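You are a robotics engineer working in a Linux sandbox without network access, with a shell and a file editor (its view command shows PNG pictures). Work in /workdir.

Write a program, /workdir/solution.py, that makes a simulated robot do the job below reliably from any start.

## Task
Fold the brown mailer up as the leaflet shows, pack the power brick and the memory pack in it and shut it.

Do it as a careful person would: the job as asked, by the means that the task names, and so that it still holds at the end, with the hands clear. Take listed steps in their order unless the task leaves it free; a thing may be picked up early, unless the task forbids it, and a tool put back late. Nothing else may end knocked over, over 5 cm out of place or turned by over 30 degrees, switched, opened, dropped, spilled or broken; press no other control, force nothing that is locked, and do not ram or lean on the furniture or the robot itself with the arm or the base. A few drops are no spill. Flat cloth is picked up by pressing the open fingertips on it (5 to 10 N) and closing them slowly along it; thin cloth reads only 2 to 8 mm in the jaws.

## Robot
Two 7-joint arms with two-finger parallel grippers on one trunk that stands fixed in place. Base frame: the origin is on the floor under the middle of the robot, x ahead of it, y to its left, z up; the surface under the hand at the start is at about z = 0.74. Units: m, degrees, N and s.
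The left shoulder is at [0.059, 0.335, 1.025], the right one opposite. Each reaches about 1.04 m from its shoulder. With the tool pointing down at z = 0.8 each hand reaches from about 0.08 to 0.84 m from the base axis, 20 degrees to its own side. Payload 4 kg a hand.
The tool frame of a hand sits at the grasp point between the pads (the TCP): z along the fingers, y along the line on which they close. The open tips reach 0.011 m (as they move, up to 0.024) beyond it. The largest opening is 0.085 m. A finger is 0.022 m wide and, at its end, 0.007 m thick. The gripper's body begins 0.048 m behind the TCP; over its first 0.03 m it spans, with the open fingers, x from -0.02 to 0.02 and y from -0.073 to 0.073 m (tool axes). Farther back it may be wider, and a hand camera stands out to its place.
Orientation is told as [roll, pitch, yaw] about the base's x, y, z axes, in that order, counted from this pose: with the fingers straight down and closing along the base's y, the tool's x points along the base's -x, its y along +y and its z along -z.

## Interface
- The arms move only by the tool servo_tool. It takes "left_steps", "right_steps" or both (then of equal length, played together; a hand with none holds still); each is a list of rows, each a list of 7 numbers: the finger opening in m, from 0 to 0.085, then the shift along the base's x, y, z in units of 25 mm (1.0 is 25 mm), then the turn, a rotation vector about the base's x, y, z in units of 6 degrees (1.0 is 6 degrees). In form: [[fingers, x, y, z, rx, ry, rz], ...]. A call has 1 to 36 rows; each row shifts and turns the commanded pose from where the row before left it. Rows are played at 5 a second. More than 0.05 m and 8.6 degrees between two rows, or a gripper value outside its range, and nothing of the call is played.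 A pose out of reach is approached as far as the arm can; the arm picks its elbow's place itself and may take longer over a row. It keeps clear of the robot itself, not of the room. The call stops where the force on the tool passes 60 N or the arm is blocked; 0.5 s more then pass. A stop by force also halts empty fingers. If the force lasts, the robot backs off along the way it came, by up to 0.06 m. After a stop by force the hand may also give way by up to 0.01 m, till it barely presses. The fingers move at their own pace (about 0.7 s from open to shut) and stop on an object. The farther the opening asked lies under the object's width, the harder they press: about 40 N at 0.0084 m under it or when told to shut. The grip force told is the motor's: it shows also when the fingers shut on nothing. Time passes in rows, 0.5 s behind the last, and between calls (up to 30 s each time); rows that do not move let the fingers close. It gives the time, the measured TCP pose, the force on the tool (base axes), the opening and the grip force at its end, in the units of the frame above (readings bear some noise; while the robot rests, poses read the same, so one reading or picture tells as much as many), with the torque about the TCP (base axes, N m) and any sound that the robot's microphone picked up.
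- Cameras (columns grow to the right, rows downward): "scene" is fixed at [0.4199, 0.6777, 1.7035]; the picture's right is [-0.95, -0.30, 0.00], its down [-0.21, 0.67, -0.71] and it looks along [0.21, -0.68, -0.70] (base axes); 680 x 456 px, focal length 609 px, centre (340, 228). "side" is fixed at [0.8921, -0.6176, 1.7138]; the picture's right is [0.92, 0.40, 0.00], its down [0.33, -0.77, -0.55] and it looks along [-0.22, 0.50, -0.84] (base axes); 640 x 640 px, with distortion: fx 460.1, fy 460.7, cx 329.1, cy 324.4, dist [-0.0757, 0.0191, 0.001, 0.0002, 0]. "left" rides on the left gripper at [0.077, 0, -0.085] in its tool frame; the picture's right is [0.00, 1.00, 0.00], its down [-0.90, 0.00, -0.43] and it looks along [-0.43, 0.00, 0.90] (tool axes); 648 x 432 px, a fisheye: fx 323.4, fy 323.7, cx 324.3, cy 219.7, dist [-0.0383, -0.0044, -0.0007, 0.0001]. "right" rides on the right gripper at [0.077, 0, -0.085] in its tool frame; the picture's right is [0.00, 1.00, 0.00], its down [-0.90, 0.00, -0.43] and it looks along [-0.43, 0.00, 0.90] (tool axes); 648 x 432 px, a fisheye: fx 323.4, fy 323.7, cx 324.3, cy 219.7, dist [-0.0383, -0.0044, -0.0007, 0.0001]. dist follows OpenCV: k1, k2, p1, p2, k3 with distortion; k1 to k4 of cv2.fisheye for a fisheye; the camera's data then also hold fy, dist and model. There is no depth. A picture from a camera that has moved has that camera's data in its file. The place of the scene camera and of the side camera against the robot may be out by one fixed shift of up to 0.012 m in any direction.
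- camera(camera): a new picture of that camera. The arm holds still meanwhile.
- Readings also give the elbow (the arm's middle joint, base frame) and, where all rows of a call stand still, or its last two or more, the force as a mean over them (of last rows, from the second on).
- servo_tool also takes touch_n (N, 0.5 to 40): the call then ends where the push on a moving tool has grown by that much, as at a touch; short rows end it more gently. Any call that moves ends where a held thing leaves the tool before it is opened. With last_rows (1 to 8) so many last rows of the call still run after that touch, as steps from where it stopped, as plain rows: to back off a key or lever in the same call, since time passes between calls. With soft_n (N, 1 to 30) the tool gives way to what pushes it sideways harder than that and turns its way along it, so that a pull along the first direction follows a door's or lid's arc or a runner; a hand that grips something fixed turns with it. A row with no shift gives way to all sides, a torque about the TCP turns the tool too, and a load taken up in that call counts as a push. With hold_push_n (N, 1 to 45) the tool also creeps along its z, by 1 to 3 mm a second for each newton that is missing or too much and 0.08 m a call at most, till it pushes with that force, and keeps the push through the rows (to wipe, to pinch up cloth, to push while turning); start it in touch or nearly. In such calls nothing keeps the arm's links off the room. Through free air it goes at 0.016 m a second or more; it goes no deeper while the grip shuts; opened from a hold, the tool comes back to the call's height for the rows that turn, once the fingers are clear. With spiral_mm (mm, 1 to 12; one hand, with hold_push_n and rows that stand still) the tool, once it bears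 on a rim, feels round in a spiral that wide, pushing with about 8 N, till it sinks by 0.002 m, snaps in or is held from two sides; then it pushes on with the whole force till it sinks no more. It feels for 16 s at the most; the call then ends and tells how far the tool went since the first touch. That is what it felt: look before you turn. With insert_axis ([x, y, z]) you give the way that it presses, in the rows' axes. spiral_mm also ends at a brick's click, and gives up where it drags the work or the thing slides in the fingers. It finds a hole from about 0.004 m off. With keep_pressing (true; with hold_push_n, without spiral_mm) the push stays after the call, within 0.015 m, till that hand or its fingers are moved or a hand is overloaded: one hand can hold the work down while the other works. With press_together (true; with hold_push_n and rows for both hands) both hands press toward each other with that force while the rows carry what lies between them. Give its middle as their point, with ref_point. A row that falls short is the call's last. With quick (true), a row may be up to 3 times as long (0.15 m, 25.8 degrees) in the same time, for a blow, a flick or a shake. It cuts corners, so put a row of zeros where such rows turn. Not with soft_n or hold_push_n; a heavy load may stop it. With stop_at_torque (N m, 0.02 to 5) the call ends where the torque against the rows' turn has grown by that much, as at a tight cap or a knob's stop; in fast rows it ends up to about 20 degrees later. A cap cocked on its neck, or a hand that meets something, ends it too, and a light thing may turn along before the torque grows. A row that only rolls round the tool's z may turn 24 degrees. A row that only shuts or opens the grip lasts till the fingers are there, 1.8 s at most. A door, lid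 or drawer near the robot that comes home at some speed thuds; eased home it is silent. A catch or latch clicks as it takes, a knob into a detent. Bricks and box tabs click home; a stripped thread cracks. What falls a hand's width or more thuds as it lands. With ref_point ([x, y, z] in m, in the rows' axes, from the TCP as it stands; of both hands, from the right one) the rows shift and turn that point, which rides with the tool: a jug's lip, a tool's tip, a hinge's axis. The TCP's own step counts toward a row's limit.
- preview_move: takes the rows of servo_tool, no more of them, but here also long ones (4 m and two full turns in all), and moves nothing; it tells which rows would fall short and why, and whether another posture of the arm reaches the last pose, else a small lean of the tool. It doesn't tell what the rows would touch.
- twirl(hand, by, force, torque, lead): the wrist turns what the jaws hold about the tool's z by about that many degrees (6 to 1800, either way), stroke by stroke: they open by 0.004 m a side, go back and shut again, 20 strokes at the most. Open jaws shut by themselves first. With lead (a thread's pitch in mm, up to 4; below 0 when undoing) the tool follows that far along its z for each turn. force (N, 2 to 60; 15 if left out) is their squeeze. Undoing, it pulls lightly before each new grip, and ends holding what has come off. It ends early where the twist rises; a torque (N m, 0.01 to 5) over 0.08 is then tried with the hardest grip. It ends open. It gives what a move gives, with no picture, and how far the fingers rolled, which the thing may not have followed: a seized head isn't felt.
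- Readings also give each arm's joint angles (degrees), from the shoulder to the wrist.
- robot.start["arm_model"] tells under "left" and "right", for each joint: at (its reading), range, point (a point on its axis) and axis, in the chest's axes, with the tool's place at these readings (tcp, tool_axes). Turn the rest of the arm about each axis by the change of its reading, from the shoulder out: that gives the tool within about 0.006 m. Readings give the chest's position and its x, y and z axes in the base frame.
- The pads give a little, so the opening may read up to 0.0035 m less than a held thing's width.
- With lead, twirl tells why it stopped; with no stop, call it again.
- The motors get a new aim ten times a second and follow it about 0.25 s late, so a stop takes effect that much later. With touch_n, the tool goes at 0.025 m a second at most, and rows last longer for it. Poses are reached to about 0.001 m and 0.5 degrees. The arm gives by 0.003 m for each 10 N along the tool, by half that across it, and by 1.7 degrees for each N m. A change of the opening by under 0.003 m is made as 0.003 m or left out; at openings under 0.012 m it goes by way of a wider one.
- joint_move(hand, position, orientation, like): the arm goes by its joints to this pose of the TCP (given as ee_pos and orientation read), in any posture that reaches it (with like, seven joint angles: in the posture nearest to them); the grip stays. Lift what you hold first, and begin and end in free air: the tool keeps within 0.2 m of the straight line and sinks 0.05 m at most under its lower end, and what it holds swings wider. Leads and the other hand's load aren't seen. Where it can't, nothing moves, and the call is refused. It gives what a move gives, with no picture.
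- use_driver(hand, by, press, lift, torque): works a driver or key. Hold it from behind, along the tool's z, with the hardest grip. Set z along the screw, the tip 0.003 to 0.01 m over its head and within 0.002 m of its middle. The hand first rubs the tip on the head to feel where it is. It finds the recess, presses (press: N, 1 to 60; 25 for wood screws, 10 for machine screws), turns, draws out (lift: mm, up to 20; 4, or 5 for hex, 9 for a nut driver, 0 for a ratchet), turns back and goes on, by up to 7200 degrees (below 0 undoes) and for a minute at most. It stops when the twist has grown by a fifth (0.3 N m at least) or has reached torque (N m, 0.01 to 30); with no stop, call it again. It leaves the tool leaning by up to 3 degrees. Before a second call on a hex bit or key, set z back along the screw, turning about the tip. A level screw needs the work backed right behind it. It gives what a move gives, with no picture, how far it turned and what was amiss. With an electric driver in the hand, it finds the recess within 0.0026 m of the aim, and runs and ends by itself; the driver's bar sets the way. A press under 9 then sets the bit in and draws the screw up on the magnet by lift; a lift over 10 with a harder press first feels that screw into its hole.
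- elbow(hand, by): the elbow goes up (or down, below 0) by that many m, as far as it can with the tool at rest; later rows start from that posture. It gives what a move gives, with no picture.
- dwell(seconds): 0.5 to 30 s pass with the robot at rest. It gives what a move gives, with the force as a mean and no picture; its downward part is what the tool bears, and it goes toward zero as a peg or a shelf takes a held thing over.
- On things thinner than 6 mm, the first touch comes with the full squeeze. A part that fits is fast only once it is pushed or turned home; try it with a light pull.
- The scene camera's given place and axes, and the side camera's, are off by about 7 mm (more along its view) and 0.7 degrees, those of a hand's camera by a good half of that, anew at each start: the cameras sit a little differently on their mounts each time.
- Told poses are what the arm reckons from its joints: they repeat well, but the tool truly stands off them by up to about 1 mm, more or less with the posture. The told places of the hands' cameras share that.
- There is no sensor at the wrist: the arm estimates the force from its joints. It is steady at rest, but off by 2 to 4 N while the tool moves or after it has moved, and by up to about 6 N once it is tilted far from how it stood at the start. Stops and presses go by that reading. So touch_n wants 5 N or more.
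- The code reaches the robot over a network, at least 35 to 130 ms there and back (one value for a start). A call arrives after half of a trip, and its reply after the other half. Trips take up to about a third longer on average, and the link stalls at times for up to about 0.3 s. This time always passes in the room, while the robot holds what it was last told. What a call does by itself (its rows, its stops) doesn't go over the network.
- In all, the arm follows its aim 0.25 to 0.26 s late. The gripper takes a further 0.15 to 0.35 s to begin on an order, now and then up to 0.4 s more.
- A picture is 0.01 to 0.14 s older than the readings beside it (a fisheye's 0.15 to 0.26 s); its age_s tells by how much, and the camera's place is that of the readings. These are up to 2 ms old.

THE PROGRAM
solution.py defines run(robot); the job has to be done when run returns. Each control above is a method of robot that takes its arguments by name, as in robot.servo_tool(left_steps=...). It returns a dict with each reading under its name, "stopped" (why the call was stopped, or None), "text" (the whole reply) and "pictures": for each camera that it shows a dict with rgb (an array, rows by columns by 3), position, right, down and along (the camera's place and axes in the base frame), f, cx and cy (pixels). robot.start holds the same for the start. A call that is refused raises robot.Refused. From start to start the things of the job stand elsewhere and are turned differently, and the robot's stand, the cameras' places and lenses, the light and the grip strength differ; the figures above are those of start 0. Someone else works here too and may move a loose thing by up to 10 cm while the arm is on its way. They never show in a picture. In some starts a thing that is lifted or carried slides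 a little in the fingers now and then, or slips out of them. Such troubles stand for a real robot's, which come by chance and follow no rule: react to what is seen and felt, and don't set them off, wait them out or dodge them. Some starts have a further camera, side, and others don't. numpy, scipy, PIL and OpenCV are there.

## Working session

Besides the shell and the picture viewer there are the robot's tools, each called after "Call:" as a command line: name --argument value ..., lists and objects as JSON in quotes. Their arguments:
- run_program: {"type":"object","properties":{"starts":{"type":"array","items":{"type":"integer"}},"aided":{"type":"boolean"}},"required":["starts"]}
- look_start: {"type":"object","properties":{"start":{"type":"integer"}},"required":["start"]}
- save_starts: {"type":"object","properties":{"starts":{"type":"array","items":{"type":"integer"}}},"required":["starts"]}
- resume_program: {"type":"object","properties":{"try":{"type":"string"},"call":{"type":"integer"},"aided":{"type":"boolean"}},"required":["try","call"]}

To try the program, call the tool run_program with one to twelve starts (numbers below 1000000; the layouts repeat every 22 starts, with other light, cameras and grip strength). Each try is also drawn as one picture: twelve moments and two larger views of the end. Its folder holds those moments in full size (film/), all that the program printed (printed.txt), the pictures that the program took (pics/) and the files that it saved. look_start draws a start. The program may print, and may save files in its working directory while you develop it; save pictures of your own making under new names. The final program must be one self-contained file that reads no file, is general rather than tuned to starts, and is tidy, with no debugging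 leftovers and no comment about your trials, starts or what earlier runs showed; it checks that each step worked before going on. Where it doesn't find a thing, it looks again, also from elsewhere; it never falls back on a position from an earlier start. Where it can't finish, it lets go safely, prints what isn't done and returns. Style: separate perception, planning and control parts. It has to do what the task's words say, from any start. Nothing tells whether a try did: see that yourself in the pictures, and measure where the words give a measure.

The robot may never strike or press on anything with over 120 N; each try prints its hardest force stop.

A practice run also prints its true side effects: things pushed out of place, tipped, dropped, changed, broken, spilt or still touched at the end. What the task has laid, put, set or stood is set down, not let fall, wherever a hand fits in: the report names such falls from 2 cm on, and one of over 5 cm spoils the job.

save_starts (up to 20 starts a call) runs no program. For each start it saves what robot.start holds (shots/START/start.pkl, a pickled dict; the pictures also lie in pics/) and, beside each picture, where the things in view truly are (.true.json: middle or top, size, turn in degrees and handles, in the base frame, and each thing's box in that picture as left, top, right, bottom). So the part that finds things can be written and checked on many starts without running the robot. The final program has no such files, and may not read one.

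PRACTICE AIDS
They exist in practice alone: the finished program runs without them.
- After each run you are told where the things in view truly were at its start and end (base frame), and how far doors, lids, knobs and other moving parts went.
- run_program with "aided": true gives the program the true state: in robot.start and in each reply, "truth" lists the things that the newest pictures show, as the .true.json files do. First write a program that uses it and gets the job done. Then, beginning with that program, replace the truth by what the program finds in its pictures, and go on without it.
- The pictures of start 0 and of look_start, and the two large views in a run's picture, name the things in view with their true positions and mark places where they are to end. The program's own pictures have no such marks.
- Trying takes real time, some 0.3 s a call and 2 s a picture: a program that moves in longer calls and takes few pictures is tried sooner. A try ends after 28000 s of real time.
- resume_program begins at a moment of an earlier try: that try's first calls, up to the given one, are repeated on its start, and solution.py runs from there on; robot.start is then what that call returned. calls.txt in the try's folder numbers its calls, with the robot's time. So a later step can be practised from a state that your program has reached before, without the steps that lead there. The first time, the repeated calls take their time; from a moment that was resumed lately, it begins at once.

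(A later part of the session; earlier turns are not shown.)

```bash
cd /workdir && cat parts/0_geometry.py && cat parts/1_perception.py
```

```text
"""Fold the brown mailer, pack the power brick and the memory pack in it and shut it.

Lengths are in millimetres and angles in degrees.  The mailer's own frame has its origin under
the middle of the bottom panel, X along the long side and Y toward the lid.

Parts: geometry (what hands and mailer look like), perception (where things are), planning
(which paths to take), control (playing them on the robot) and the job that ties them together.
"""
import re
from contextlib import suppress
from functools import partial
from typing import NamedTuple

import cv2
import numpy as np
from scipy import ndimage
from scipy.spatial import cKDTree
from scipy.spatial.transform import Rotation


# ======================================================================================
# Geometry
# ======================================================================================

TABLE_TOP = 740.0
CARD = 2.8
HANDS = ("left", "right")
SIDE = {"left": -1, "right": 1}
OTHER = {"left": "right", "right": "left"}
UP = np.array([0.0, 0.0, 1.0])
TOOL_DOWN = np.diag([-1.0, 1.0, -1.0])


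class Trouble(Exception):
    """A step did not go as planned."""


def sin(degrees):
    return np.sin(np.radians(degrees))


def cos(degrees):
    return np.cos(np.radians(degrees))


def wrap(degrees, about=0.0):
    return (degrees - about + 180.0) % 360.0 - 180.0 + about


def bearing(vector):
    return np.degrees(np.arctan2(vector[1], vector[0]))


def rotation(vector):
    """The rotation matrix of a rotation vector given in degrees."""
    return cv2.Rodrigues(np.radians(np.asarray(vector, float)))[0]


def rotation_between(start, end):
    return Rotation.from_matrix(end @ start.T).as_rotvec(degrees=True)


def fingertip_reach(opening):
    """How far the fingertips stand beyond the tool centre point at this opening."""
    return np.sqrt(57.5 ** 2 - (opening / 2 - 5.7) ** 2) - 33.0


class Pose(NamedTuple):
    """A hand: tool centre point, attitude and jaw opening, in the base frame."""

    point: np.ndarray
    attitude: np.ndarray
    opening: float = 0.0

    def shifted(self, vector):
        return self._replace(point=self.point + vector)

    def raised(self, height):
        return self.shifted(height * UP)

    def backed(self, distance):
        return self.shifted(-distance * self.attitude[:, 2])

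    def opened(self, opening):
        return self._replace(opening=opening)


class Frame:
    """A place on the table top."""

    def __init__(self, x, y, yaw):
        self.x, self.y, self.yaw = float(x), float(y), float(yaw)
        self.origin = np.array([self.x, self.y, TABLE_TOP])
        self.axes = rotation(UP * self.yaw)

    def point(self, local):
        return self.origin + self.vector(local)

    def vector(self, local):
        return np.asarray(local, float) @ self.axes.T

    def local(self, point):
        return (np.asarray(point, float) - self.origin) @ self.axes

    def toward(self, goal, part):
        return Frame(self.x + (goal.x - self.x) * part, self.y + (goal.y - self.y) * part,
                     self.yaw + wrap(goal.yaw - self.yaw) * part)

    def near(self, other, distance, turn):
        return (np.hypot(self.x - other.x, self.y - other.y) <= distance
                and abs(wrap(self.yaw - other.yaw)) <= turn)

    def attitude(self, heading, lean=0.0, toward=None):
        """Fingers down, the camera on the side of `heading`, the wrist leaning `toward`."""
        toward = heading if toward is None else toward
        tilt = rotation([-sin(toward) * lean, cos(toward) * lean, 0])
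        return self.axes @ tilt @ rotation(UP * (heading + 180)) @ TOOL_DOWN

    def tip(self, local, attitude, opening=0.0, edge=0.0):
        """The pose that puts the fingertips' middle, or a point `edge` beside it, on `local`."""
        offset = attitude @ [edge, 0, fingertip_reach(opening)]
        return Pose(self.point(local) - offset, attitude, opening)


BASE = Frame(0, 0, 0)


def outward(hand, angle=0.0):
    """A direction in the mailer's frame, given for the right hand and mirrored for the left."""
    return 90 + SIDE[hand] * (angle - 90)


class Panel(NamedTuple):
    parent: str
    hinge: tuple
    axis: tuple
    outline: np.ndarray


def blank_panels():
    """The panels of the flat blank, each hinged on its parent; folding up counts positive."""
    def symmetric(half):
        return half + [(-x, y) for x, y in half[::-1]]

    corner = [(62 + 25 * cos(a), 285.5 + 25 * sin(a)) for a in (0, 22.5, 45, 67.5, 90)]
    ear = [(100, 64.5), (154, 64.5), (158.2, 70), (158.2, 112.5), (133.7, 126), (100, 128.5)]
    wing = [(92.2, 131.5), (112, 138), (122, 144.5), (132, 154), (141.7, 168), (151, 182),
            (151, 220), (92.2, 241.5)]
    front = [(0, -119.4), (7, -122.3), (10, -129.4), (100, -129.4), (100, -61.4)]
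    panels = {
        "bottom": (None, (0, 0), (1, 0), symmetric([(103.3, -61.4), (103.3, 61.4)])),
        "front": ("bottom", (0, -61.4), (-1, 0), symmetric(front)[:-1]),
        "back": ("bottom", (0, 61.4), (1, 0), symmetric([(100, 61.4), (100, 129.5)])),
        "lid": ("back", (0, 129.5), (1, 0), symmetric([(92.2, 129.5), (92.2, 249)])),
        "flap": ("lid", (0, 249), (1, 0), symmetric([(87, 249)] + corner)),
    }
    for hand, side in SIDE.items():
        for name, parent, hinge, outline in (
            ("front ear", "front", 100, [(x, -y) for x, y in ear]),
            ("back ear", "back", 100, ear),
            ("wing", "lid", 92.2, wing),
            ("outer", "bottom", 103.3, [(103.3, -63), (171.3, -63), (171.3, 63), (103.3, 63)]),
            ("top", f"{hand} outer", 171.3,
             [(171.3, -59.6), (178.3, -59.6), (178.3, 59.6), (171.3, 59.6)]),
            ("inner", f"{hand} top", 178.3,
             [(178.3, -59.6), (245.3, -56.6), (245.3, 56.6), (178.3, 59.6)]),
        ):
            panels[f"{hand} {name}"] = (parent, (side * hinge, 0), (0, -side),
                                        [(side * x, y) for x, y in outline])
    return {name: Panel(parent, hinge, axis, np.array(outline, float))
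            for name, (parent, hinge, axis, outline) in panels.items()}


PANELS = blank_panels()


def placement(panel, angles):
    """Rotation and shift that take a panel's middle plane from the flat blank to its place."""
    parent, hinge, axis, _ = PANELS[panel]
    if parent is None:
        return np.eye(3), UP * CARD / 2
    turn, shift = placement(parent, angles)
    fold, pivot = rotation(np.r_[axis, 0] * angles.get(panel, 0.0)), np.r_[hinge, 0]
    return turn @ fold, turn @ (pivot - fold @ pivot) + shift


def on_panel(panel, angles, x, y, z=0.0):
    turn, shift = placement(panel, angles)
    return turn @ [x, y, z] + shift


def outer_face(panel, angles, x, y):
    """A point on the side of a panel that lay on the table, and that side's normal."""
    turn, shift = placement(panel, angles)
    return turn @ [x, y, -CARD / 2] + shift, -turn[:, 2]


class Mailer(NamedTuple):
    """Where the mailer lies and how far each panel is folded."""

    frame: Frame
    angles: dict

    def angle(self, panel):
        return self.angles.get(panel, 0.0)

    def folded(self, angles):
        return Mailer(self.frame, {**self.angles, **angles})

    def at(self, frame):
        return Mailer(frame, self.angles)

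    def outlines(self):
        """Each panel's outline in the base frame."""
        outlines = {}
        for name, panel in PANELS.items():
            turn, shift = placement(name, self.angles)
            outlines[name] = self.frame.point(panel.outline @ turn[:, :2].T + shift)
        return outlines


class Item(NamedTuple):
    """A thing to be packed, where it was last seen, and how far off its middle it is held."""

    name: str
    colour: str
    length: float
    width: float
    height: float
    frame: Frame = None
    slid: float = 0.0

    def at(self, frame):
        return self._replace(frame=frame)

    def corners(self, z=0.0):
        return self.frame.point([(x * self.length / 2, y * self.width / 2, z)
                                 for x, y in ((1, 1), (-1, 1), (-1, -1), (1, -1))])


BRICK = Item("power brick", "black", 96, 42, 24)
MEMORY = Item("memory pack", "teal", 90, 52, 18)
ITEMS = (MEMORY, BRICK)


class Table(NamedTuple):
    """The free part of the table top: from its front edge to the leaflet, and end to end."""

    front: float
    back: float
    right: float
    left: float


CAMERA_PLACE = np.array([77.0, 0.0, -85.0])
SHOULDER = {hand: np.array([59.0, -335.0 * SIDE[hand], 1025.0]) for hand in HANDS}
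WRIST_BEHIND = 286.0


def hand_spheres(pose):
    """Centres and radii of spheres that stand for a hand, its camera and its wrist."""
    half, tip = pose.opening / 2, fingertip_reach(pose.opening)
    spheres = [(0, 0, -70, 26), (0, 0, -115, 40), (0, 0, -180, 42), (0, 0, -250, 42),
               (81, 0, -96, 20)]
    for side in (1, -1):
        spheres += [(x, side * (half + 3.5), tip - z, 4) for x in (-7, 7) for z in (4, 14, 24)]
        spheres += [(0, side * (half + 15), tip - 48, 15), (0, side * 50, -65, 20)]
    spheres = np.array(spheres)
    return np.c_[pose.point + spheres[:, :3] @ pose.attitude.T, spheres[:, 3]]


def wrist_from_shoulder(hand, pose):
    return pose.backed(WRIST_BEHIND).point - SHOULDER[hand]


class Arm:
    """Kinematics of one arm, for many postures at once."""

    def __init__(self, model, chest, chest_axes):
        self.zero = np.array(model["at"], float)
        self.limits = np.array(model["range"], float)
        self.points = 1000 * (np.array(model["point"]) @ chest_axes + chest)
        self.axes = np.array(model["axis"]) @ chest_axes
        self.axes /= np.linalg.norm(self.axes, axis=1, keepdims=True)
        self.cross = np.cross(np.eye(3), self.axes[:, None])
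        self.tool = 1000 * (np.array(model["tcp"]) @ chest_axes + chest)
        self.attitude = (np.array(model["tool_axes"]) @ chest_axes).T

    def forward(self, postures):
        """Tool points, tool attitudes, joint points and joint axes."""
        change = (postures - self.zero)[:, :, None, None]
        turns = np.eye(3) + sin(change) * self.cross + (1 - cos(change)) * (self.cross @ self.cross)
        turn, shift = np.tile(np.eye(3), (len(postures), 1, 1)), np.zeros((len(postures), 3))
        points, axes = [], []
        for joint, (point, axis) in enumerate(zip(self.points, self.axes)):
            points.append(turn @ point + shift)
            axes.append(turn @ axis)
            turn = turn @ turns[:, joint]
            shift = points[-1] - turn @ point
        return (turn @ self.tool + shift, turn @ self.attitude,
                np.stack(points, 1), np.stack(axes, 1))

    def linearised(self, postures, pose):
        """Jacobians, what is missing to `pose` (a radian counts 300 mm), and joint points."""
        tool, attitude, points, axes = self.forward(postures)
        twist = Rotation.from_matrix(pose.attitude @ attitude.transpose(0, 2, 1)).as_rotvec()
        jacobian = np.concatenate([np.cross(axes, tool[:, None] - points), 300 * axes], 2)
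        return jacobian.transpose(0, 2, 1), np.c_[pose.point - tool, 300 * twist], points

    def follow(self, postures, pose, rounds=3):
        """The least joint motion to `pose`, as the servo takes it; also the miss and the joints."""
        for _ in range(rounds):
            jacobian, missing, _ = self.linearised(postures, pose)
            square = jacobian @ jacobian.transpose(0, 2, 1) + 100 * np.eye(6)
            step = jacobian.transpose(0, 2, 1) @ np.linalg.solve(square, missing[..., None])
            step = np.degrees(step[..., 0])
            step /= np.maximum(1, np.abs(step).max(1, keepdims=True) / 20)
            postures = np.clip(postures + step, *self.limits.T)
        _, missing, points = self.linearised(postures, pose)
        return postures, np.linalg.norm(missing, axis=1), points

    def swivels(self, posture, pose, steps=9):
        """The postures that reach `pose` with the elbow swung to either side, in order."""
        middle = self.follow(np.array([posture], float), pose, 40)[0]
        chains, ends, ways = [middle], np.repeat(middle, 2, 0), None
        for _ in range(steps):
            idle = np.linalg.svd(self.linearised(ends, pose)[0])[2][:, -1]
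            ways = idle[:1] * [[1], [-1]] if ways is None else ways
            ways = idle * np.sign(np.sum(idle * ways, 1, keepdims=True))
            ends = self.follow(ends + 18 * ways, pose, 4)[0]
            chains = [ends[:1]] + chains + [ends[1:]]
        return np.vstack(chains)


# ======================================================================================
# Perception: pictures
# ======================================================================================

def ramp(values, zero, one):
    return np.clip((values - zero) / (one - zero), 0, 1)


def blurred(image, width=1.5):
    return cv2.GaussianBlur(image.astype(np.float32), (0, 0), width)


def unit(vectors):
    return vectors / np.maximum(np.linalg.norm(vectors, axis=-1, keepdims=True), 1e-9)


def mean_of_known(layers, weights=1.0):
    weights = np.isfinite(layers) * weights
    return (np.nan_to_num(layers) * weights).sum(0) / np.maximum(weights.sum(0), 1e-9)


class Grid:
    """Square cells on the table top; rows run along x."""

    def __init__(self, cell, x=(240, 1160), y=(-840, 840)):
        self.cell, self.corner = cell, np.array([x[0], y[0]], float)
        plane = np.mgrid[x[0]:x[1]:cell, y[0]:y[1]:cell].transpose(1, 2, 0)
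        self.points = np.dstack([plane, np.full(plane.shape[:2], TABLE_TOP)])

    def drawn(self, outlines):
        """A mask of the cells that the outlines cover."""
        mask = np.zeros(self.points.shape[:2], np.uint8)
        for outline in outlines:
            cells = (np.asarray(outline)[:, 1::-1] - self.corner[::-1]) / self.cell
            cv2.fillPoly(mask, [np.rint(16 * cells).astype(np.int32)], 1, shift=4)
        return mask


class View:
    """A hand camera's picture, sorted by colour into table, card, pale, teal and black.

    `mount` is how the camera really sits: a shift and a rotation vector in its own axes.
    `usual_tone` is the table's tone in the camera's first picture, unless this is the first.
    """

    def __init__(self, hand, picture, mount, usual_tone):
        self.hand, self.mount = hand, mount
        self.told_place = 1000 * np.array(picture["position"], float)
        self.told_axes = np.array([picture[axis] for axis in ("right", "down", "along")], float)
        self.focal = np.array([picture["f"], picture["fy"]])
        self.centre = np.array([picture["cx"], picture["cy"]])
        self.distortion = np.r_[picture["dist"][::-1], 1]
        rows, columns = np.indices(picture["rgb"].shape[:2])
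        self.blind = np.hypot(columns - self.centre[0], rows - self.centre[1]) > self.centre[0] - 10
        self.sort_colours(blurred(picture["rgb"], 0.7), usual_tone)
        self.mask_fingers()

    def table_tone(self, measures, usual):
< truncated lines 393-537 >
...ow well an edge shows, from 0 to 1, at each whole pixel up to `reach` beside its place."""
    steps = np.arange(-reach - 2, reach + 3)[:, None, None]
    tangents = edges.normals[:, ::-1] * [1, -1]
    pixels = edges.pixels + steps * edges.normals + np.reshape([-1.2, 1.2], (2, 1, 1, 1)) * tangents
    card, wood, light = (view.read(image, pixels).mean(0)
                         for image in (view.card, view.wood, view.light))
    outline = np.maximum.reduce([wood[4:] - wood[:-4], 0.6 * (card[:-4] - card[4:]),
                                 card[:-4] * ramp(light[3:-1] - light[1:-3], 0.2, 0.7)])
    shading = np.abs(light[1:-3] - light[3:-1])
    shading = (1 - np.maximum(wood[:-4], wood[4:])) * shading / (shading + 0.06)
    return np.where(edges.against_table, outline, shading).T


def edge_matches(view, edges, reach):
    """How far beside its place each edge is found, and the weight that the find deserves."""
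    strengths = np.nan_to_num(edge_strengths(view, edges, reach), nan=-1.0)
    steps = np.arange(-reach, reach + 1)
    best = np.argmax(strengths * np.exp(-0.5 * (steps / reach) ** 2), 1)
    peak = strengths[np.arange(len(best)), best]
    close = np.abs(steps - steps[best, None]) <= 2
    masses = close * np.maximum(strengths - 0.5 * peak[:, None], 0) + 1e-9
    weights = ramp(peak, 0.3, 0.7) * ~(close & (strengths == -1)).any(1)
    return masses @ steps / masses.sum(1), weights * np.where(edges.against_table, 1, 0.5)


def fit(views, build, spreads, reaches):
    """The changes from the first guess that lay the mailer's edges on those in the pictures.

    `build(changes)` gives the mailer and may adjust the views; `spreads` are the changes'
    likely sizes.  One more unknown takes up an outline that shows too wide or too narrow.
    """
    spreads = np.r_[spreads, 0.7]
    changes = np.zeros(len(spreads))
    for reach in reaches:
        mailer = build(changes[:-1])
        edges = [visible_edges(view, mailer) for view in views]
        found, weights = np.hstack([edge_matches(*pair, reach) for pair in zip(views, edges)])

        def displacements(trial):
            rim = rim_of(build(trial[:-1]))
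            return np.concatenate([
                np.sum((view.pixels(rim[shown.samples] + shown.offsets) - shown.pixels)
                       * shown.normals, 1) + trial[-1] * shown.against_table
                for view, shown in zip(views, edges)])

        present = displacements(changes)
        slopes = np.array([displacements(changes + nudge) - present
                           for nudge in 0.01 * np.eye(len(changes))]).T / 0.01
        step = np.zeros(len(changes))
        for tolerance in np.geomspace(reach, max(0.7, reach / 6), 6):
            misfit = found - present - slopes @ step
            weighted = slopes.T * weights / (1 + (misfit / tolerance) ** 2) ** 2 / 2
            step = np.linalg.solve(weighted @ slopes + np.diag(spreads ** -2.0),
                                   weighted @ (found - present) - changes / spreads ** 2)
        changes += step
    return build(changes[:-1])


def shifted(mailer, changes):
    frame = mailer.frame
    return mailer.at(Frame(*np.array([frame.x, frame.y, frame.yaw]) + changes))


def refined(views, mailer, reaches=(12, 7, 4)):
    """The mailer with its place and all its folds fitted to the edges in the pictures."""
    panels = list(PANELS)[1:]
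    angles = np.array([mailer.angle(panel) for panel in panels])

    def build(changes):
        return shifted(mailer, changes[:3]).folded(dict(zip(panels, angles + changes[3:])))

    return fit(views, build, np.r_[20, 20, 8, np.where(angles > 15, 3, 0.7)], reaches)


def edge_support(views, mailer):
    """For each rim sample in view, how well its edge shows, and if it stands against the table."""
    edges = [visible_edges(view, mailer) for view in views]
    strengths = np.concatenate([edge_strengths(*pair, 1).max(1) for pair in zip(views, edges)])
    known = np.isfinite(strengths)
    return strengths[known], np.concatenate([shown.against_table for shown in edges])[known]


def outline_shown(views, mailer):
    """The part of the mailer's outline that the pictures show in its place."""
    strengths, against_table = edge_support(views, mailer)
    return np.sum(strengths[against_table] > 0.4) / max(against_table.sum(), 60)


def card_covered(views, mailer):
    """How many more pixels of card than of other things lie within the mailer's outline."""
    rim, total = rim_of(mailer), 0.0
    for view in views:
        pixels, mask = np.int32(16 * view.pixels(rim)), np.zeros(view.blind.shape, np.uint8)
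        for number in range(len(PANELS)):
            cv2.fillPoly(mask, [pixels[RIM_OWNERS == number]], 1, shift=4)
        total += np.sum((view.card - view.foreign)[(mask > 0) & ~view.blind])
    return total


def agreement(views, mailer):
    return card_covered(views, mailer) + 20 * np.sum(edge_support(views, mailer)[0] - 0.35)


def refolded(views, mailer, panel):
    """The mailer with one fold set to the angle that agrees best; one that is hidden stays."""
    trials = [mailer] + [mailer.folded({panel: angle}) for angle in range(0, 111, 6)]
    return max(trials, key=lambda trial: agreement(views, trial)
               - 8 * abs(trial.angle(panel) - mailer.angle(panel)))


def located(views, mailer, distance, turn, steps):
    """The mailer shifted and turned, within limits, to where the pictures show card."""
    points = rim_of(mailer.at(BASE), RIM_POINTS - 5 * RIM_OUTWARD)[::8] - BASE.origin
    span = np.linspace(-1, 1, 2 * steps + 1)
    moves = np.stack(np.meshgrid(distance * span, distance * span, 0), -1).reshape(-1, 1, 3)
    maps = [blurred(view.card - 3 * view.foreign, 0.3 * distance / steps) for view in views]
    candidates = []
    for change in turn * span:
        placed = shifted(mailer, (0, 0, change)).frame.point(points) + moves
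        scores = sum(np.nan_to_num(view.seen(image, placed), nan=-0.3).mean(1)
                     for view, image in zip(views, maps))
        candidates.append(shifted(mailer, (*moves[np.argmax(scores), 0, :2], change)))
    return max(candidates, key=partial(card_covered, views))


def best_match(evidence, grid, outlines_at, yaws, rim):
    """Where a shape lies on a map that is positive on it and negative round it.

    Gives the frame and the score, which is 1 for a perfect match.
    """
    reach = np.linalg.norm(np.vstack(outlines_at(BASE))[:, :2], axis=1).max() + rim
    size = grid.cell * np.ceil(reach / grid.cell)
    stencil = Grid(grid.cell, (-size, size + 0.1), (-size, size + 0.1))
    best, evidence = (-np.inf, None), blurred(evidence, 2.5 / grid.cell)
    for yaw in yaws:
        inside = stencil.drawn(outlines_at(Frame(0, 0, yaw)))
        around = (ndimage.distance_transform_edt(1 - inside) * grid.cell <= rim) & (inside == 0)
        kernel = np.float32(inside) - around
        scores = cv2.filter2D(evidence, -1, kernel / np.abs(kernel).sum(),
                              borderType=cv2.BORDER_CONSTANT)
        cell = np.unravel_index(np.argmax(scores), scores.shape)
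        best = max(best, (scores[cell], Frame(*grid.points[cell][:2], yaw)), key=lambda pair: pair[0])
    return best[1], best[0]


# ======================================================================================
# Perception: what is where
# ======================================================================================

def falls_at(profile, places, start, level):
    """The place where a profile, followed on from `start`, first falls under `level`."""
    first = np.argmin(np.abs(places - start))
    under = np.flatnonzero(profile[first:] < level)
    if len(under) == 0 or under[0] == 0:
        raise Trouble("an edge that should be in view is not")
    pair = [first + under[0], first + under[0] - 1]
    return np.interp(level, profile[pair], places[pair])


def item_marks(view, item):
    """An image that is 1 on the item, label and all, and -1 on table and card."""
    colour = cv2.morphologyEx(getattr(view, item.colour), cv2.MORPH_OPEN, np.ones((3, 3)))
    close = cv2.dilate(colour, np.ones((17, 17)))
    plain = np.clip(view.wood + view.card, 1 - view.cool, 1)
    if item.colour == "black":
        table = cv2.dilate(np.where(view.wood > 0.5, blurred(view.light), -9), np.ones((15, 15)))
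        dark = np.maximum(ramp(view.light - table, -0.45, -0.75), ramp(view.light, -1.5, -1.8))
        plain = plain * (1 - close * dark)
        plain = np.maximum(plain, cv2.dilate(view.teal, np.ones((5, 5))))
    return (1 - plain) * close - plain


class Eyes:
    def __init__(self):
        self.mounts, self.tones = {hand: np.zeros(6) for hand in HANDS}, {}

    def view(self, hand, picture):
        view = View(hand, picture, self.mounts[hand], self.tones.get(hand))
        self.tones.setdefault(hand, view.tone)
        return view

    def find_blank(self, views):
        grid = Grid(6, (150, 1000), (-700, 700))
        evidence = mean_of_known([view.seen(view.card - view.wood, grid.points) for view in views])
        frame, score = best_match(evidence, grid, lambda at: list(Mailer(at, {}).outlines().values()),
                                  range(-180, 180, 4), 25)
        if score < 0.4:
            return None
        return fit(views, partial(shifted, Mailer(frame, {})), (30, 30, 10), (14, 8, 5))

    def calibrate(self, views, blank):
        """Learn from views of the flat blank how the cameras sit; tell where the blank lies."""
        def build(changes):
            for hand, mount in zip(HANDS, changes[3:].reshape(2, 6)):
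                self.mounts[hand][:] = mount
            return shifted(blank, changes[:3])

        return fit(views, build, np.r_[30, 30, 10, np.tile(np.repeat([3, 0.4], 3), 2)], (12, 7, 4, 4))

    def find_mailer(self, views, mailer, expected):
        """The mailer as it is now, or None; the folds in `expected` may have gone part of the way."""
        def part_way(part):
            return mailer.folded({panel: np.interp(part, (0, 1), (mailer.angle(panel), angle))
                                  for panel, angle in expected.items()})

        guesses = [part_way(part) for part in ((1, 0.5, 0) if expected else (1,))]
        for search in ((120, 30, 6), (300, 120, 12)):
            moved = [located(views, located(views, guess, *search), 24, 8, 4) for guess in guesses]
            best = max((refined(views, start) for start in guesses + moved),
                       key=partial(agreement, views))
            for panel in expected:
                best = refolded(views, best, panel)
            best = refined(views, best, (7, 4))
            self.quality = (search[2] - 6, outline_shown(views, best), round(card_covered(views, best)))
            if outline_shown(views, best) > 0.68 and card_covered(views, best) > 10000:
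                return best
        return None

    def unmoved(self, views, mailer):
        seen = fit(views, partial(shifted, mailer), (10, 10, 4), (8, 4))
        self.quality = (0, outline_shown(views, seen), 0)
        return seen.frame.near(mailer.frame, 7, 3) and outline_shown(views, seen) > 0.5

    def find_table(self, views, blank):
        grid = Grid(3)
        x, y = grid.points[:, 0, 0], grid.points[0, :, 1]
        wood, teal, pale = (np.array([view.seen(getattr(view, colour), grid.points) for view in views])
                            for colour in ("wood", "teal", "pale"))
        covered = grid.drawn(blank.outlines().values()) | (mean_of_known(teal) > 0.2)
        bare = np.where(ndimage.binary_dilation(covered, iterations=4), np.nan, wood)
        over = np.array([view.place[0] > 470 for view in views])
        rows = mean_of_known(bare[over][:, :, np.abs(y) < 480].transpose(0, 2, 1).reshape(-1, len(x)))
        front = falls_at(rows[::-1], x[::-1], 560, 0.45)
        columns = mean_of_known(bare[:, (x > front + 30) & (x < front + 420)].reshape(-1, len(y)))
        leaflet = ndimage.binary_opening(mean_of_known(pale) > 0.5, np.ones((2, 30)))
        rows = leaflet[:, np.abs(y) < 400].any(1) & (x > front + 350)
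        return Table(front, x[np.argmax(rows)] if rows.any() else front + 480,
                     falls_at(columns[::-1], y[::-1], -480, 0.7), falls_at(columns, y, 400, 0.5))

    def find_item(self, views, item, mailer):
        """The item where it lies, on its broad side or on its narrow one; None if not seen."""
        def footprint(grid, height):
            """An item shows both over and on each cell that it covers."""
            layers = [np.where(hidden_by(mailer, view, grid), np.nan,
                               np.minimum(*(view.seen(mark, grid.points + z * UP) for z in (1, height))))
                      for view, mark in zip(views, marks)]
            distances = [np.linalg.norm(grid.points - view.place, axis=2) for view in views]
            return mean_of_known(layers, (400 / np.array(distances)) ** 6)

        def match(shape, grid, yaws):
            return best_match(footprint(grid, shape.height), grid,
                              lambda at: [shape.at(at).corners()], yaws, 12)

        marks = [item_marks(view, item) for view in views]
        frame, _ = match(item, Grid(5, (280, 1100), (-720, 720)), range(0, 180, 15))
        grid = Grid(1.5, (frame.x - 85, frame.x + 85), (frame.y - 85, frame.y + 85))
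        shapes = [item, item._replace(width=item.height, height=item.width)]
        matches = [match(shape, grid, np.arange(-14, 15, 2) + frame.yaw) for shape in shapes]
        best = int(matches[1][1] > matches[0][1] + 0.05)
        frame, score = matches[best]
        self.score = [m[1] for m in matches]
        if score < 0.42:
            return None
        yaw = frame.yaw if item.frame is None else wrap(2 * frame.yaw, 2 * item.frame.yaw) / 2
        return shapes[best].at(Frame(frame.x, frame.y, yaw))

    def slide_in_hand(self, view, item, hand_pose):
        """How far the held item's middle lies from the fingers, toward the camera."""
        along, across = unit(hand_pose.attitude[:, 0] * (1, 1, 0)), hand_pose.attitude[:, 1]
        underside = hand_pose.backed(-fingertip_reach(item.width)).raised(-8).point
        reaches = np.arange(90.0, 5, -1)
        points = underside + reaches[:, None] * along + np.linspace(-14, 14, 9)[:, None, None] * across
        beyond = view.light + 1.3 if item.colour == "black" else -item_marks(view, item)
        profile = mean_of_known(view.seen(beyond, points))
        return falls_at(profile, reaches, reaches[0], 0) - item.length / 2


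def hidden_by(mailer, view, grid):
    """The cells that raised panels hide from the camera."""
    shadows = []
    for outline in mailer.outlines().values():
        heights = outline[:, 2:] - TABLE_TOP
        if heights.max() > 12:
            eye_height = view.place[2] - TABLE_TOP
            stretch = eye_height / np.maximum(eye_height - heights, 30)
            shadows.append(view.place + (outline - view.place) * stretch)
    return grid.drawn(shadows) > 0
```

```bash
cd /workdir && sed -n 55,210p parts/1_perception.py
```

```text
        rows, columns = np.indices(picture["rgb"].shape[:2])
        self.blind = np.hypot(columns - self.centre[0], rows - self.centre[1]) > self.centre[0] - 10
        self.sort_colours(blurred(picture["rgb"], 0.7), usual_tone)
        self.mask_fingers()

    def table_tone(self, measures, usual):
        """The light, warmth and redness of the table where it is neither shaded nor glaring."""
        pixels = self.pixels(Grid(6, (470, 800), (-520, 500)).points)
        light, warmth, redness, glaring = (self.read(image, pixels) for image in measures)
        wooden = glaring < 0.05
        if usual is None:
            lit = light > np.nanpercentile(light, 80) - 0.9
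            wooden &= lit & (warmth > np.percentile(warmth[lit], 70) - 0.15)
        else:
            wooden &= (np.abs(np.dstack([light, warmth, redness]) - usual) < (1.3, 0.07, 0.04)).all(2)
            if wooden.sum() < 200:
                return usual
        least_red = np.percentile(redness[wooden], 5) + 0.009
        wooden &= redness < least_red + 0.025
        return np.array([np.median(light[wooden]), np.median(warmth[wooden]), least_red])

    def sort_colours(self, rgb, usual_tone):
        """Redness is a hue that shadows leave alone; all measures count from the table's."""
        red, green, blue = np.log(rgb + 4).transpose(2, 0, 1)
        glare = rgb[..., 0] > 246
        measures = np.array([blurred(green), blurred(red - blue),
                             blurred(red - green + 0.55 * (blue - green)), blurred(glare)])
        self.tone = self.table_tone(measures, usual_tone)
        light, warmth, redness = measures[:3] - self.tone[:, None, None]
        warm = ramp(warmth, -0.17, -0.11) * ramp(light, -1.7, -1.4)
        self.light = green - self.tone[0]
        self.wood = np.where(glare, ramp(warmth, -0.35, -0.3), warm * ramp(redness, 0.05, 0.02))
        self.card = ~glare * warm * ramp(redness, 0.015, 0.055) * ramp(redness, 0.2, 0.16)
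        self.pale = (~glare * ramp(warmth, -0.13, -0.2) * ramp(light, -0.9, -0.7)
                     * ramp(redness, -0.1, -0.05))
        self.teal = ramp(redness, -0.12, -0.3) * ramp(warmth, -0.4, -0.7) * ramp(light, -2.2, -1.8)
        self.cool = ramp(warmth, -0.05, -0.12)
        self.black = ramp(self.light, -0.6, -1.1) * self.cool * (1 - self.teal)
        others = (1 - self.card) * (1 - self.teal) * (1 - self.black) * ramp(self.light, -1.3, -0.9)
        self.foreign = np.maximum(self.wood, others)

    def mask_fingers(self):
        dark = np.uint8((self.light < -1.1) & (self.black > 0.5))
        dark = cv2.morphologyEx(dark, cv2.MORPH_CLOSE, np.ones((1, 41)))
        blobs, _ = ndimage.label(dark & ~self.blind)
        fingers = np.isin(blobs, blobs[-1]) & (blobs > 0)
        fingers[:len(fingers) * 3 // 5] = False
        self.blind |= ndimage.binary_dilation(fingers, iterations=5)

    @property
    def place(self):
        return self.told_place + self.mount[:3] @ self.told_axes

    def pixels(self, points):
        """Where points of the base frame show in the picture."""
        rays = (points - self.place) @ (rotation(self.mount[3:]) @ self.told_axes).T
        aside = np.maximum(np.hypot(rays[..., 0], rays[..., 1]), 1e-9)
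        angle = np.minimum(np.arctan2(aside, rays[..., 2]), 1.5)
        scale = angle * np.polyval(self.distortion, angle ** 2) / aside
        return self.centre + self.focal * rays[..., :2] * scale[..., None]

    def read(self, image, pixels):
        """An image's values at these pixels; NaN where the picture does not show the room."""
        return ndimage.map_coordinates(np.where(self.blind, np.nan, image),
                                       [pixels[..., 1], pixels[..., 0]], order=1, cval=np.nan)

    def seen(self, image, points):
        return self.read(image, self.pixels(points))


# ======================================================================================
# Perception: fitting the mailer's edges to pictures
# ======================================================================================

def rim_samples(spacing=5.0):
    """Points along the outline of each flat panel: the panel's number, the place, the way out."""
    samples = []
    for number, panel in enumerate(PANELS.values()):
        corners = panel.outline
        outside = np.sign(cv2.contourArea(corners.astype(np.float32), oriented=True))
        for start, end in zip(corners, np.roll(corners, -1, 0)):
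            count, (x, y) = int(np.linalg.norm(end - start) / spacing), unit(end - start)
            samples += [(number, *start + (end - start) * (step + 0.5) / count, 0,
                         outside * y, -outside * x, 0) for step in range(count)]
    samples = np.array(samples)
    return samples[:, 0].astype(int), samples[:, 1:4], samples[:, 4:]


RIM_OWNERS, RIM_POINTS, RIM_OUTWARD = rim_samples()
BLANK_GRID = Grid(1, (-250, 250), (-135, 315))
PANEL_MASKS = np.array([BLANK_GRID.drawn([panel.outline]) for panel in PANELS.values()], bool)


def placements(mailer):
    """For all panels, the rotations and shifts from the flat blank to the base frame."""
    turns, shifts = zip(*(placement(name, mailer.angles) for name in PANELS))
    return mailer.frame.axes @ turns, mailer.frame.point(shifts)


def rim_of(mailer, points=RIM_POINTS):
    turns, shifts = placements(mailer)
    return np.einsum("nij,nj->ni", turns[RIM_OWNERS], points) + shifts[RIM_OWNERS]


def first_hits(mailer, eye, targets):
    """The panel (-1: none) that each ray from the eye meets first, and how far off."""
    turns, shifts = placements(mailer)
    origins, rays = np.einsum("pj,pji->pi", eye - shifts, turns)[:, None], unit(targets - eye) @ turns
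    distances = -origins[..., 2] / np.where(np.abs(rays[..., 2]) < 1e-6, 1e-6, rays[..., 2])
    cells = np.rint((origins + distances[..., None] * rays)[..., :2] - BLANK_GRID.corner)
    x, y = np.clip(cells, 0, np.array(PANEL_MASKS.shape[1:]) - 1).astype(int).transpose(2, 0, 1)
    distances[~PANEL_MASKS[np.arange(len(PANELS))[:, None], x, y] | (distances < 0)] = np.inf
    nearest = distances.min(0)
    return np.where(np.isfinite(nearest), distances.argmin(0), -1), nearest


class Edges(NamedTuple):
    """The rim samples that show in one view."""

    samples: np.ndarray
    offsets: np.ndarray
    pixels: np.ndarray
    normals: np.ndarray
    against_table: np.ndarray


def visible_edges(view, mailer):
    turns, _ = placements(mailer)
    points, faces = rim_of(mailer), turns[RIM_OWNERS, :, 2]
    outward = np.einsum("nij,nj->ni", turns[RIM_OWNERS], RIM_OUTWARD)
    along, rays = np.cross(faces, outward), points - view.place
    across, distances = unit(np.cross(rays, along)), np.linalg.norm(rays, axis=1)
    across *= np.sign(np.sum(across * outward, 1, keepdims=True))
    pixel = across * distances[:, None] / view.focal[0]
    inner, _ = first_hits(mailer, view.place, points - 1.5 * pixel)
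    near, depths = first_hits(mailer, view.place, points + 2 * pixel)
    far, _ = first_hits(mailer, view.place, points + 6 * pixel)
    against_table = (near < 0) & (far < 0)
    bent = np.abs(np.sum(turns[near, :, 2] * faces, 1)) < cos(35)
    against_card = (near >= 0) & (near == far) & (depths > distances + np.where(bent, -8, 10))
    shown = np.flatnonzero((inner == RIM_OWNERS) & (against_table | against_card))
    offsets = CARD / 2 * faces * np.sign(np.sum(faces * across, 1, keepdims=True))
    pixels = view.pixels(points + offsets)
    tangents = unit(view.pixels(points + offsets + along) - pixels)
    normals = view.pixels(points + offsets + across) - pixels
    normals = unit(normals - tangents * np.sum(normals * tangents, 1, keepdims=True))
    return Edges(shown, offsets[shown], pixels[shown], normals[shown], against_table[shown])


def edge_strengths(view, edges, reach):
    """How well an edge shows, from 0 to 1, at each whole pixel up to `reach` beside its place."""
    steps = np.arange(-reach - 2, reach + 3)[:, None, None]
    tangents = edges.normals[:, ::-1] * [1, -1]
    pixels = edges.pixels + steps * edges.normals + np.reshape([-1.2, 1.2], (2, 1, 1, 1)) * tangents
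    card, wood, light = (view.read(image, pixels).mean(0)
                         for image in (view.card, view.wood, view.light))
```

```bash
cd /workdir && sed -n 1,360p parts/2_planning.py
```

```text
# ======================================================================================
# Planning: steps and postures
# ======================================================================================

class Move(NamedTuple):
    """Lead one hand, or both in step, through poses."""

    paths: dict
    stride: float = 40.0
    settle: int = 0
    turn: float = 5.5
    travel: bool = False
    about: float = None


class Press(NamedTuple):
    """Set the shut fingers on the card and leave them pressing."""

    hand: str
    pose: Pose


class Release(NamedTuple):
    """End a Press and lift the hand."""

    hand: str
    height: float


class Gripped(NamedTuple):
    """Check that the jaws stand about this wide."""

    hand: str
    least: float
    most: float


class Landed(NamedTuple):
    """Check that the card has stopped the hand above its aim."""

    hand: str


class Wait(NamedTuple):
    seconds: float


class Look(NamedTuple):
    """Check with this hand's camera that what is worked on, or held, is where the plan has it."""

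    hand: str
    held: bool = False


def move(hand, *poses, **pace):
    return Move({hand: list(poses)}, **pace)


def travel(hand, *poses, settle=1, about=None):
    """A move through free air; the wrist unwinds to within half a turn of the heading `about`."""
    return Move({hand: list(poses)}, settle=settle, travel=True, about=about)


def tilt_and_heading(attitude):
    back = -attitude[:, 2]
    lean, toward = np.degrees(np.arccos(np.clip(back[2], -1, 1))), bearing(back)
    tilt = np.array([-sin(toward) * lean, cos(toward) * lean, 0])
    return np.r_[tilt[:2], bearing((rotation(tilt).T @ attitude)[:, 0])]


def attitude_from(tilt_x, tilt_y, heading):
    return rotation([tilt_x, tilt_y, 0]) @ rotation(UP * (heading + 180)) @ TOOL_DOWN


def rows_of(step, poses, headings):
    """The pose of each moving hand in every row of a Move; `headings` count whole turns too."""
    rows = {hand: [] for hand in step.paths}
    poses, headings = dict(poses), dict(headings)
    for goals in zip(*step.paths.values()):
        legs, count = {}, 1
        for hand, goal in zip(step.paths, goals):
            start, end = tilt_and_heading(poses[hand].attitude), tilt_and_heading(goal.attitude)
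            about = 40 * SIDE[hand] if step.about is None else step.about
            start[2] = wrap(start[2], headings[hand])
            end[2] = wrap(end[2], about if step.travel else start[2])
            legs[hand] = (poses[hand].point, start, goal, end)
            count = max(count, np.linalg.norm(goal.point - poses[hand].point) / step.stride,
                        np.linalg.norm(end - start) / step.turn)
            poses[hand], headings[hand] = goal, end[2]
        for hand, (point, start, goal, end) in legs.items():
            for part in np.linspace(0, 1, int(np.ceil(count - 1e-6)) + 1)[1:]:
                rows[hand].append(Pose(point + (goal.point - point) * part,
                                       attitude_from(*start + (end - start) * part), goal.opening))
    return rows, headings


def route(steps, hand, pose, heading):
    """All poses that one hand passes in a plan."""
    passed = [pose]
    for step in steps:
        if isinstance(step, Move) and hand in step.paths:
            alone = step._replace(paths={hand: step.paths[hand]}, stride=40.0, turn=7.5)
            rows, headings = rows_of(alone, {hand: passed[-1]}, {hand: heading})
            passed += rows[hand]
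            heading = headings[hand]
        elif isinstance(step, Release) and step.hand == hand:
            passed.append(passed[-1].raised(step.height))
    return passed


USUAL_POSTURE = [-18, 17, -24, 97, 7, 68, -8]
STAND_POST = np.array([-60.0, 0.0])
GOOD_MARGIN = 40.0


def room_to_wall(points, wall):
    """The gap between the arm round these points and the wall at the table's right end."""
    return points[..., 1] - wall - 62


def posture_margins(arm, hand, postures, poses, table):
    """How much room, in mm or its like, the arm keeps if it runs the poses from each posture."""
    margin = np.full(len(postures), np.inf)
    for pose in poses:
        postures, miss, joints = arm.follow(postures, pose)
        elbow, wrist = joints[:, 3], joints[:, 5]
        links = np.concatenate([np.linspace(joints[:, 1], elbow, 5), np.linspace(elbow, wrist, 5)])
        margin = np.minimum.reduce([
            margin,
            100 - 40 * miss,
            4 * np.minimum(postures - arm.limits[:, 0], arm.limits[:, 1] - postures).min(1),
            45 + 1.5 * np.abs(postures[:, 5]),
            room_to_wall(links, table.right).min(0),
            700 - elbow[:, 1],
            15 - 0.25 * SIDE[hand] * elbow[:, 1],
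            elbow[:, 2] - TABLE_TOP - 200,
            np.linalg.norm(links[:, :, :2] - STAND_POST, axis=2).min(0) - 90,
        ])
    return margin


def rows_clear_of_wall(arm, posture, poses, wall):
    """How many of the poses the arm can run before its elbow has to be drawn in."""
    postures = np.array([posture], float)
    least = min(25, room_to_wall(arm.forward(postures)[2][0, 3], wall) - 1)
    for count, pose in enumerate(poses):
        postures, _, joints = arm.follow(postures, pose)
        if room_to_wall(joints[0, 3], wall) < least:
            return count
    return len(poses)


def choose_posture(arm, hand, present, poses, table):
    """The posture to start from (None: the present one will do) and the margin it keeps."""
    postures = np.vstack([[present], arm.swivels(USUAL_POSTURE, poses[0])])
    margins = posture_margins(arm, hand, postures, poses, table)
    if margins[0] >= min(GOOD_MARGIN, margins.max() - 10):
        return None, margins[0]
    best = np.argmax(np.minimum(margins, 2 * GOOD_MARGIN)
                     - 0.1 * np.abs(postures - present).max(1))
    return postures[best], margins[best]


# ======================================================================================
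# Planning: views
# ======================================================================================

def camera_at(x, y, height, heading, lean, toward):
    attitude = BASE.attitude(heading, lean, toward)
    return Pose(BASE.point([x, y, height]) - attitude @ CAMERA_PLACE, attitude)


def middle_of(mailer):
    corners = np.vstack(list(mailer.outlines().values()))
    return (corners.min(0) + corners.max(0))[:2] / 2


def watch_pose(hand, middle, lean=22):
    """Where a hand waits between steps: out of the way, with its camera on the mailer."""
    x, y = np.clip(middle, (470, -10), (590, 80))
    return camera_at(x - 20, y - 230 * SIDE[hand], 400, 0, lean, 180)


def way_out(hand, pose, mailer):
    """Poses that take a low hand clear of the standing lid, on its way to where it waits."""
    if mailer is None or pose.point[2] > TABLE_TOP + 320:
        return []
    x, y, z = mailer.frame.local(pose.point)
    if mailer.angle("back") > 20 and abs(wrap(mailer.frame.yaw + 90)) < 45:
        x = SIDE[hand] * max(SIDE[hand] * x, 230)
    return [pose._replace(point=mailer.frame.point((x, y, max(z, 190))))]


def search_poses(hand):
    """Views of the far and outer parts of the table."""
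    return [camera_at(640, -300 * SIDE[hand], 420, 0, 38, 180)]


def calibration_poses(hand, middle):
    """Views of the flat blank from round about, which show how the camera sits on the hand."""
    (x, y), side = np.clip(middle, (450, -100), (620, 150)), SIDE[hand]
    return [camera_at(x, y - 70 * side, 380, 90 * side, 15, -90 * side),
            camera_at(x - 130, y - 70 * side, 340, 170 * side, 0, 0),
            camera_at(x - 20, y - 170 * side, 320, -80 * side, 0, 0)]


# ======================================================================================
# Planning: sliding the flat blank between two fingertips
# ======================================================================================

BLANK_MIDDLE = np.array([0.0, 60.0, 0.0])
SIDE_NOOK, LID_NOOK = np.array([158.2, 63.0]), np.array([87.0, 249.0])
NOOK_PAIRS = [((SIDE_NOOK, (side, 1)), (SIDE_NOOK, (-side, -1))) for side in (1, -1)] + [
    ((LID_NOOK, (side, 1)), (SIDE_NOOK, (-side, -1))) for side in (1, -1)]


def overhang_frame(table):
    """The front wall stands out over the table's edge, so that a finger gets under it."""
    return Frame(table.front + 89, 40, -90)


def overhangs(frame, table):
    goal = overhang_frame(table)
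    return abs(frame.x - goal.x) < 11 and frame.near(goal, 28, 5)


def sideways_frame(table):
    """The lid points to the left, where the left hand gets under it."""
    return Frame(table.front + 180, 0, 0)


def packing_frame(table):
    """Both hands reach the box and its standing lid."""
    return Frame(min(max(550, table.front + 100), table.back - 220), 35, -90)


def work_frame(table):
    """The right arm has room to get under the side wall."""
    frame = packing_frame(table)
    return Frame(frame.x, max(frame.y, table.right + 660), frame.yaw)


def nook_pose(hand, frame, nook, heading=0, play=0, z=0):
    """Shut fingers in an inward corner of the blank's outline; far out, they lean over it."""
    corner, signs = nook
    place, inward = (*(corner + play) * signs, z), -np.array([*signs, 0])
    reach = np.linalg.norm((frame.point(place) - SHOULDER[hand])[:2])
    attitude = frame.attitude(heading, np.interp(reach, (630, 760), (0, 26)), bearing(inward))
    to_corner = np.sign(frame.vector(inward) @ attitude) * (11, 7, 0)
    return frame.tip(place, attitude).shifted(-attitude @ to_corner)


def slide_frame(start, goal, detour, shift_part, turn_part):
    """Part of the way, with the blank's middle bowed away from the robot by up to `detour`."""
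    first, last = start.point(BLANK_MIDDLE), goal.point(BLANK_MIDDLE)
    turned = Frame(0, 0, start.toward(goal, turn_part).yaw)
    x, y, _ = first + (last - first) * shift_part - turned.vector(BLANK_MIDDLE)
    return Frame(x + detour * sin(180 * shift_part), y, turned.yaw)


def nooks_usable(frame, nooks, table):
    poses = [nook_pose(hand, frame, nooks[hand]) for hand in HANDS]
    left, right = (pose.point for pose in poses)
    reach = [np.linalg.norm(wrist_from_shoulder(*pair)) for pair in zip(HANDS, poses)]
    return (left[1] - right[1] > 100 and 290 < min(reach) and max(reach) < 695
            and min(left[0], right[0]) > table.front + 4 and right[1] > table.right + 130)


def plan_slide(start, goal, table):
    for detour in (0, 35, 70, 110):
        strokes = fewest_strokes(start, goal, detour, table)
        if strokes:
            return strokes
    raise Trouble("the blank is out of reach")


def fewest_strokes(start, goal, detour, table, cells=12):
    """The strokes from `start` to `goal`, each as (nooks, frames on the way); None if none do.

    The search runs on a grid of how much of the shift and of the turn is done.
    """
    choices = [dict(zip(HANDS, pair[::order])) for pair in NOOK_PAIRS for order in (1, -1)]
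    outline = np.vstack([panel.outline for panel in PANELS.values()])
    outline = np.c_[outline, np.zeros(len(outline))]
    deepest = max(table.back - 20, start.point(outline)[:, 0].max() + 3)
    parts = np.linspace(0, 1, cells + 1)
    frames = [[slide_frame(start, goal, detour, a, b) for b in parts] for a in parts]
    clear = np.array([[frame.point(outline)[:, 0].max() < deepest for frame in row] for row in frames])
    usable = [clear & [[nooks_usable(frame, nooks, table) for frame in row] for row in frames]
              for nooks in choices]
    best = {(0, 0): (0.0, [])}
    nodes = list(np.ndindex(cells + 1, cells + 1))
    for node in nodes:
        for index, nooks in enumerate(choices):
            if node not in best or not usable[index][node]:
                continue
            precise = all(corner is SIDE_NOOK for corner, _ in nooks.values())
            for end in nodes:
                cost = best[node][0] + (1.0 if precise else 1.2) + 0.05 * (2 - sum(end) / cells)
                if end[0] < node[0] or end[1] < node[1] or cost >= best.get(end, (np.inf,))[0]:
                    continue
                line = np.linspace(node, end, cells + 1)
                if usable[index][tuple(np.rint(line).astype(int).T)].all():
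                    best[end] = (cost, best[node][1] + [(nooks, line / cells)])
    if (cells, cells) not in best:
        return None
    return [(nooks, [slide_frame(start, goal, detour, *part) for part in line])
            for nooks, line in best[cells, cells][1]]


def plan_stroke(mailer, nooks, frames):
    halfway = frames[len(frames) // 2]
    headings = {}
    for hand, nook in nooks.items():
        easy = bearing(wrist_from_shoulder(hand, nook_pose(hand, halfway, nook)))
        headings[hand] = 90 * round((easy - 30 * SIDE[hand] - halfway.yaw) / 90)

    def both(*places):
        return {hand: [nook_pose(hand, frame, nook, headings[hand], play, z)
                       for frame, play, z in places] for hand, nook in nooks.items()}

    first, last, low = mailer.frame, frames[-1], -1.2
    return [Move(both((first, 8, 130), (first, 8, 8)), settle=1, travel=True),
            Move(both((first, 8, low), (first, 1.2, low)), stride=5),
            Move(both(*[(frame, 1.2, low) for frame in frames]), stride=12, turn=3, settle=1),
            Move(both((last, 6, low), (last, 6, 40), (last, 6, 130)), stride=25)]


# ======================================================================================
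# Planning: folds
# ======================================================================================

def hold_down(mailer, hand, x, y, attitude, z=None, above=130):
    """Steps that pin the mailer to the table; by default on a panel that lies flat."""
    if z is None:
        z = 3 + 11 * abs(attitude[2, 0]) + 7 * abs(attitude[2, 1])
    pose = mailer.frame.tip((x, y, z), attitude)
    return [travel(hand, pose.raised(above), pose.raised(12)), Press(hand, pose)]


def against(frame, attitude, point, normal, depth=0):
    """Shut fingers touching a face from outside, with their end or with its last `depth` mm."""
    corners = [(x, y, -z) for x in (-11, 11) for y in (-7, 7) for z in (0, depth)]
    standoff = -(np.array(corners) @ attitude.T @ frame.vector(normal)).min()
    return frame.tip(point + normal * standoff, attitude)


def scheduled(table, angle):
    """The row of a table for an angle between those in its first column."""
    columns = np.array(table, float).T
    return [np.interp(angle, columns[0], column) for column in columns[1:]]


HALF_RAISED = 35


def plan_front_wall(mailer):
    """The right finger lifts the overhanging wall and folds it well past upright."""
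```

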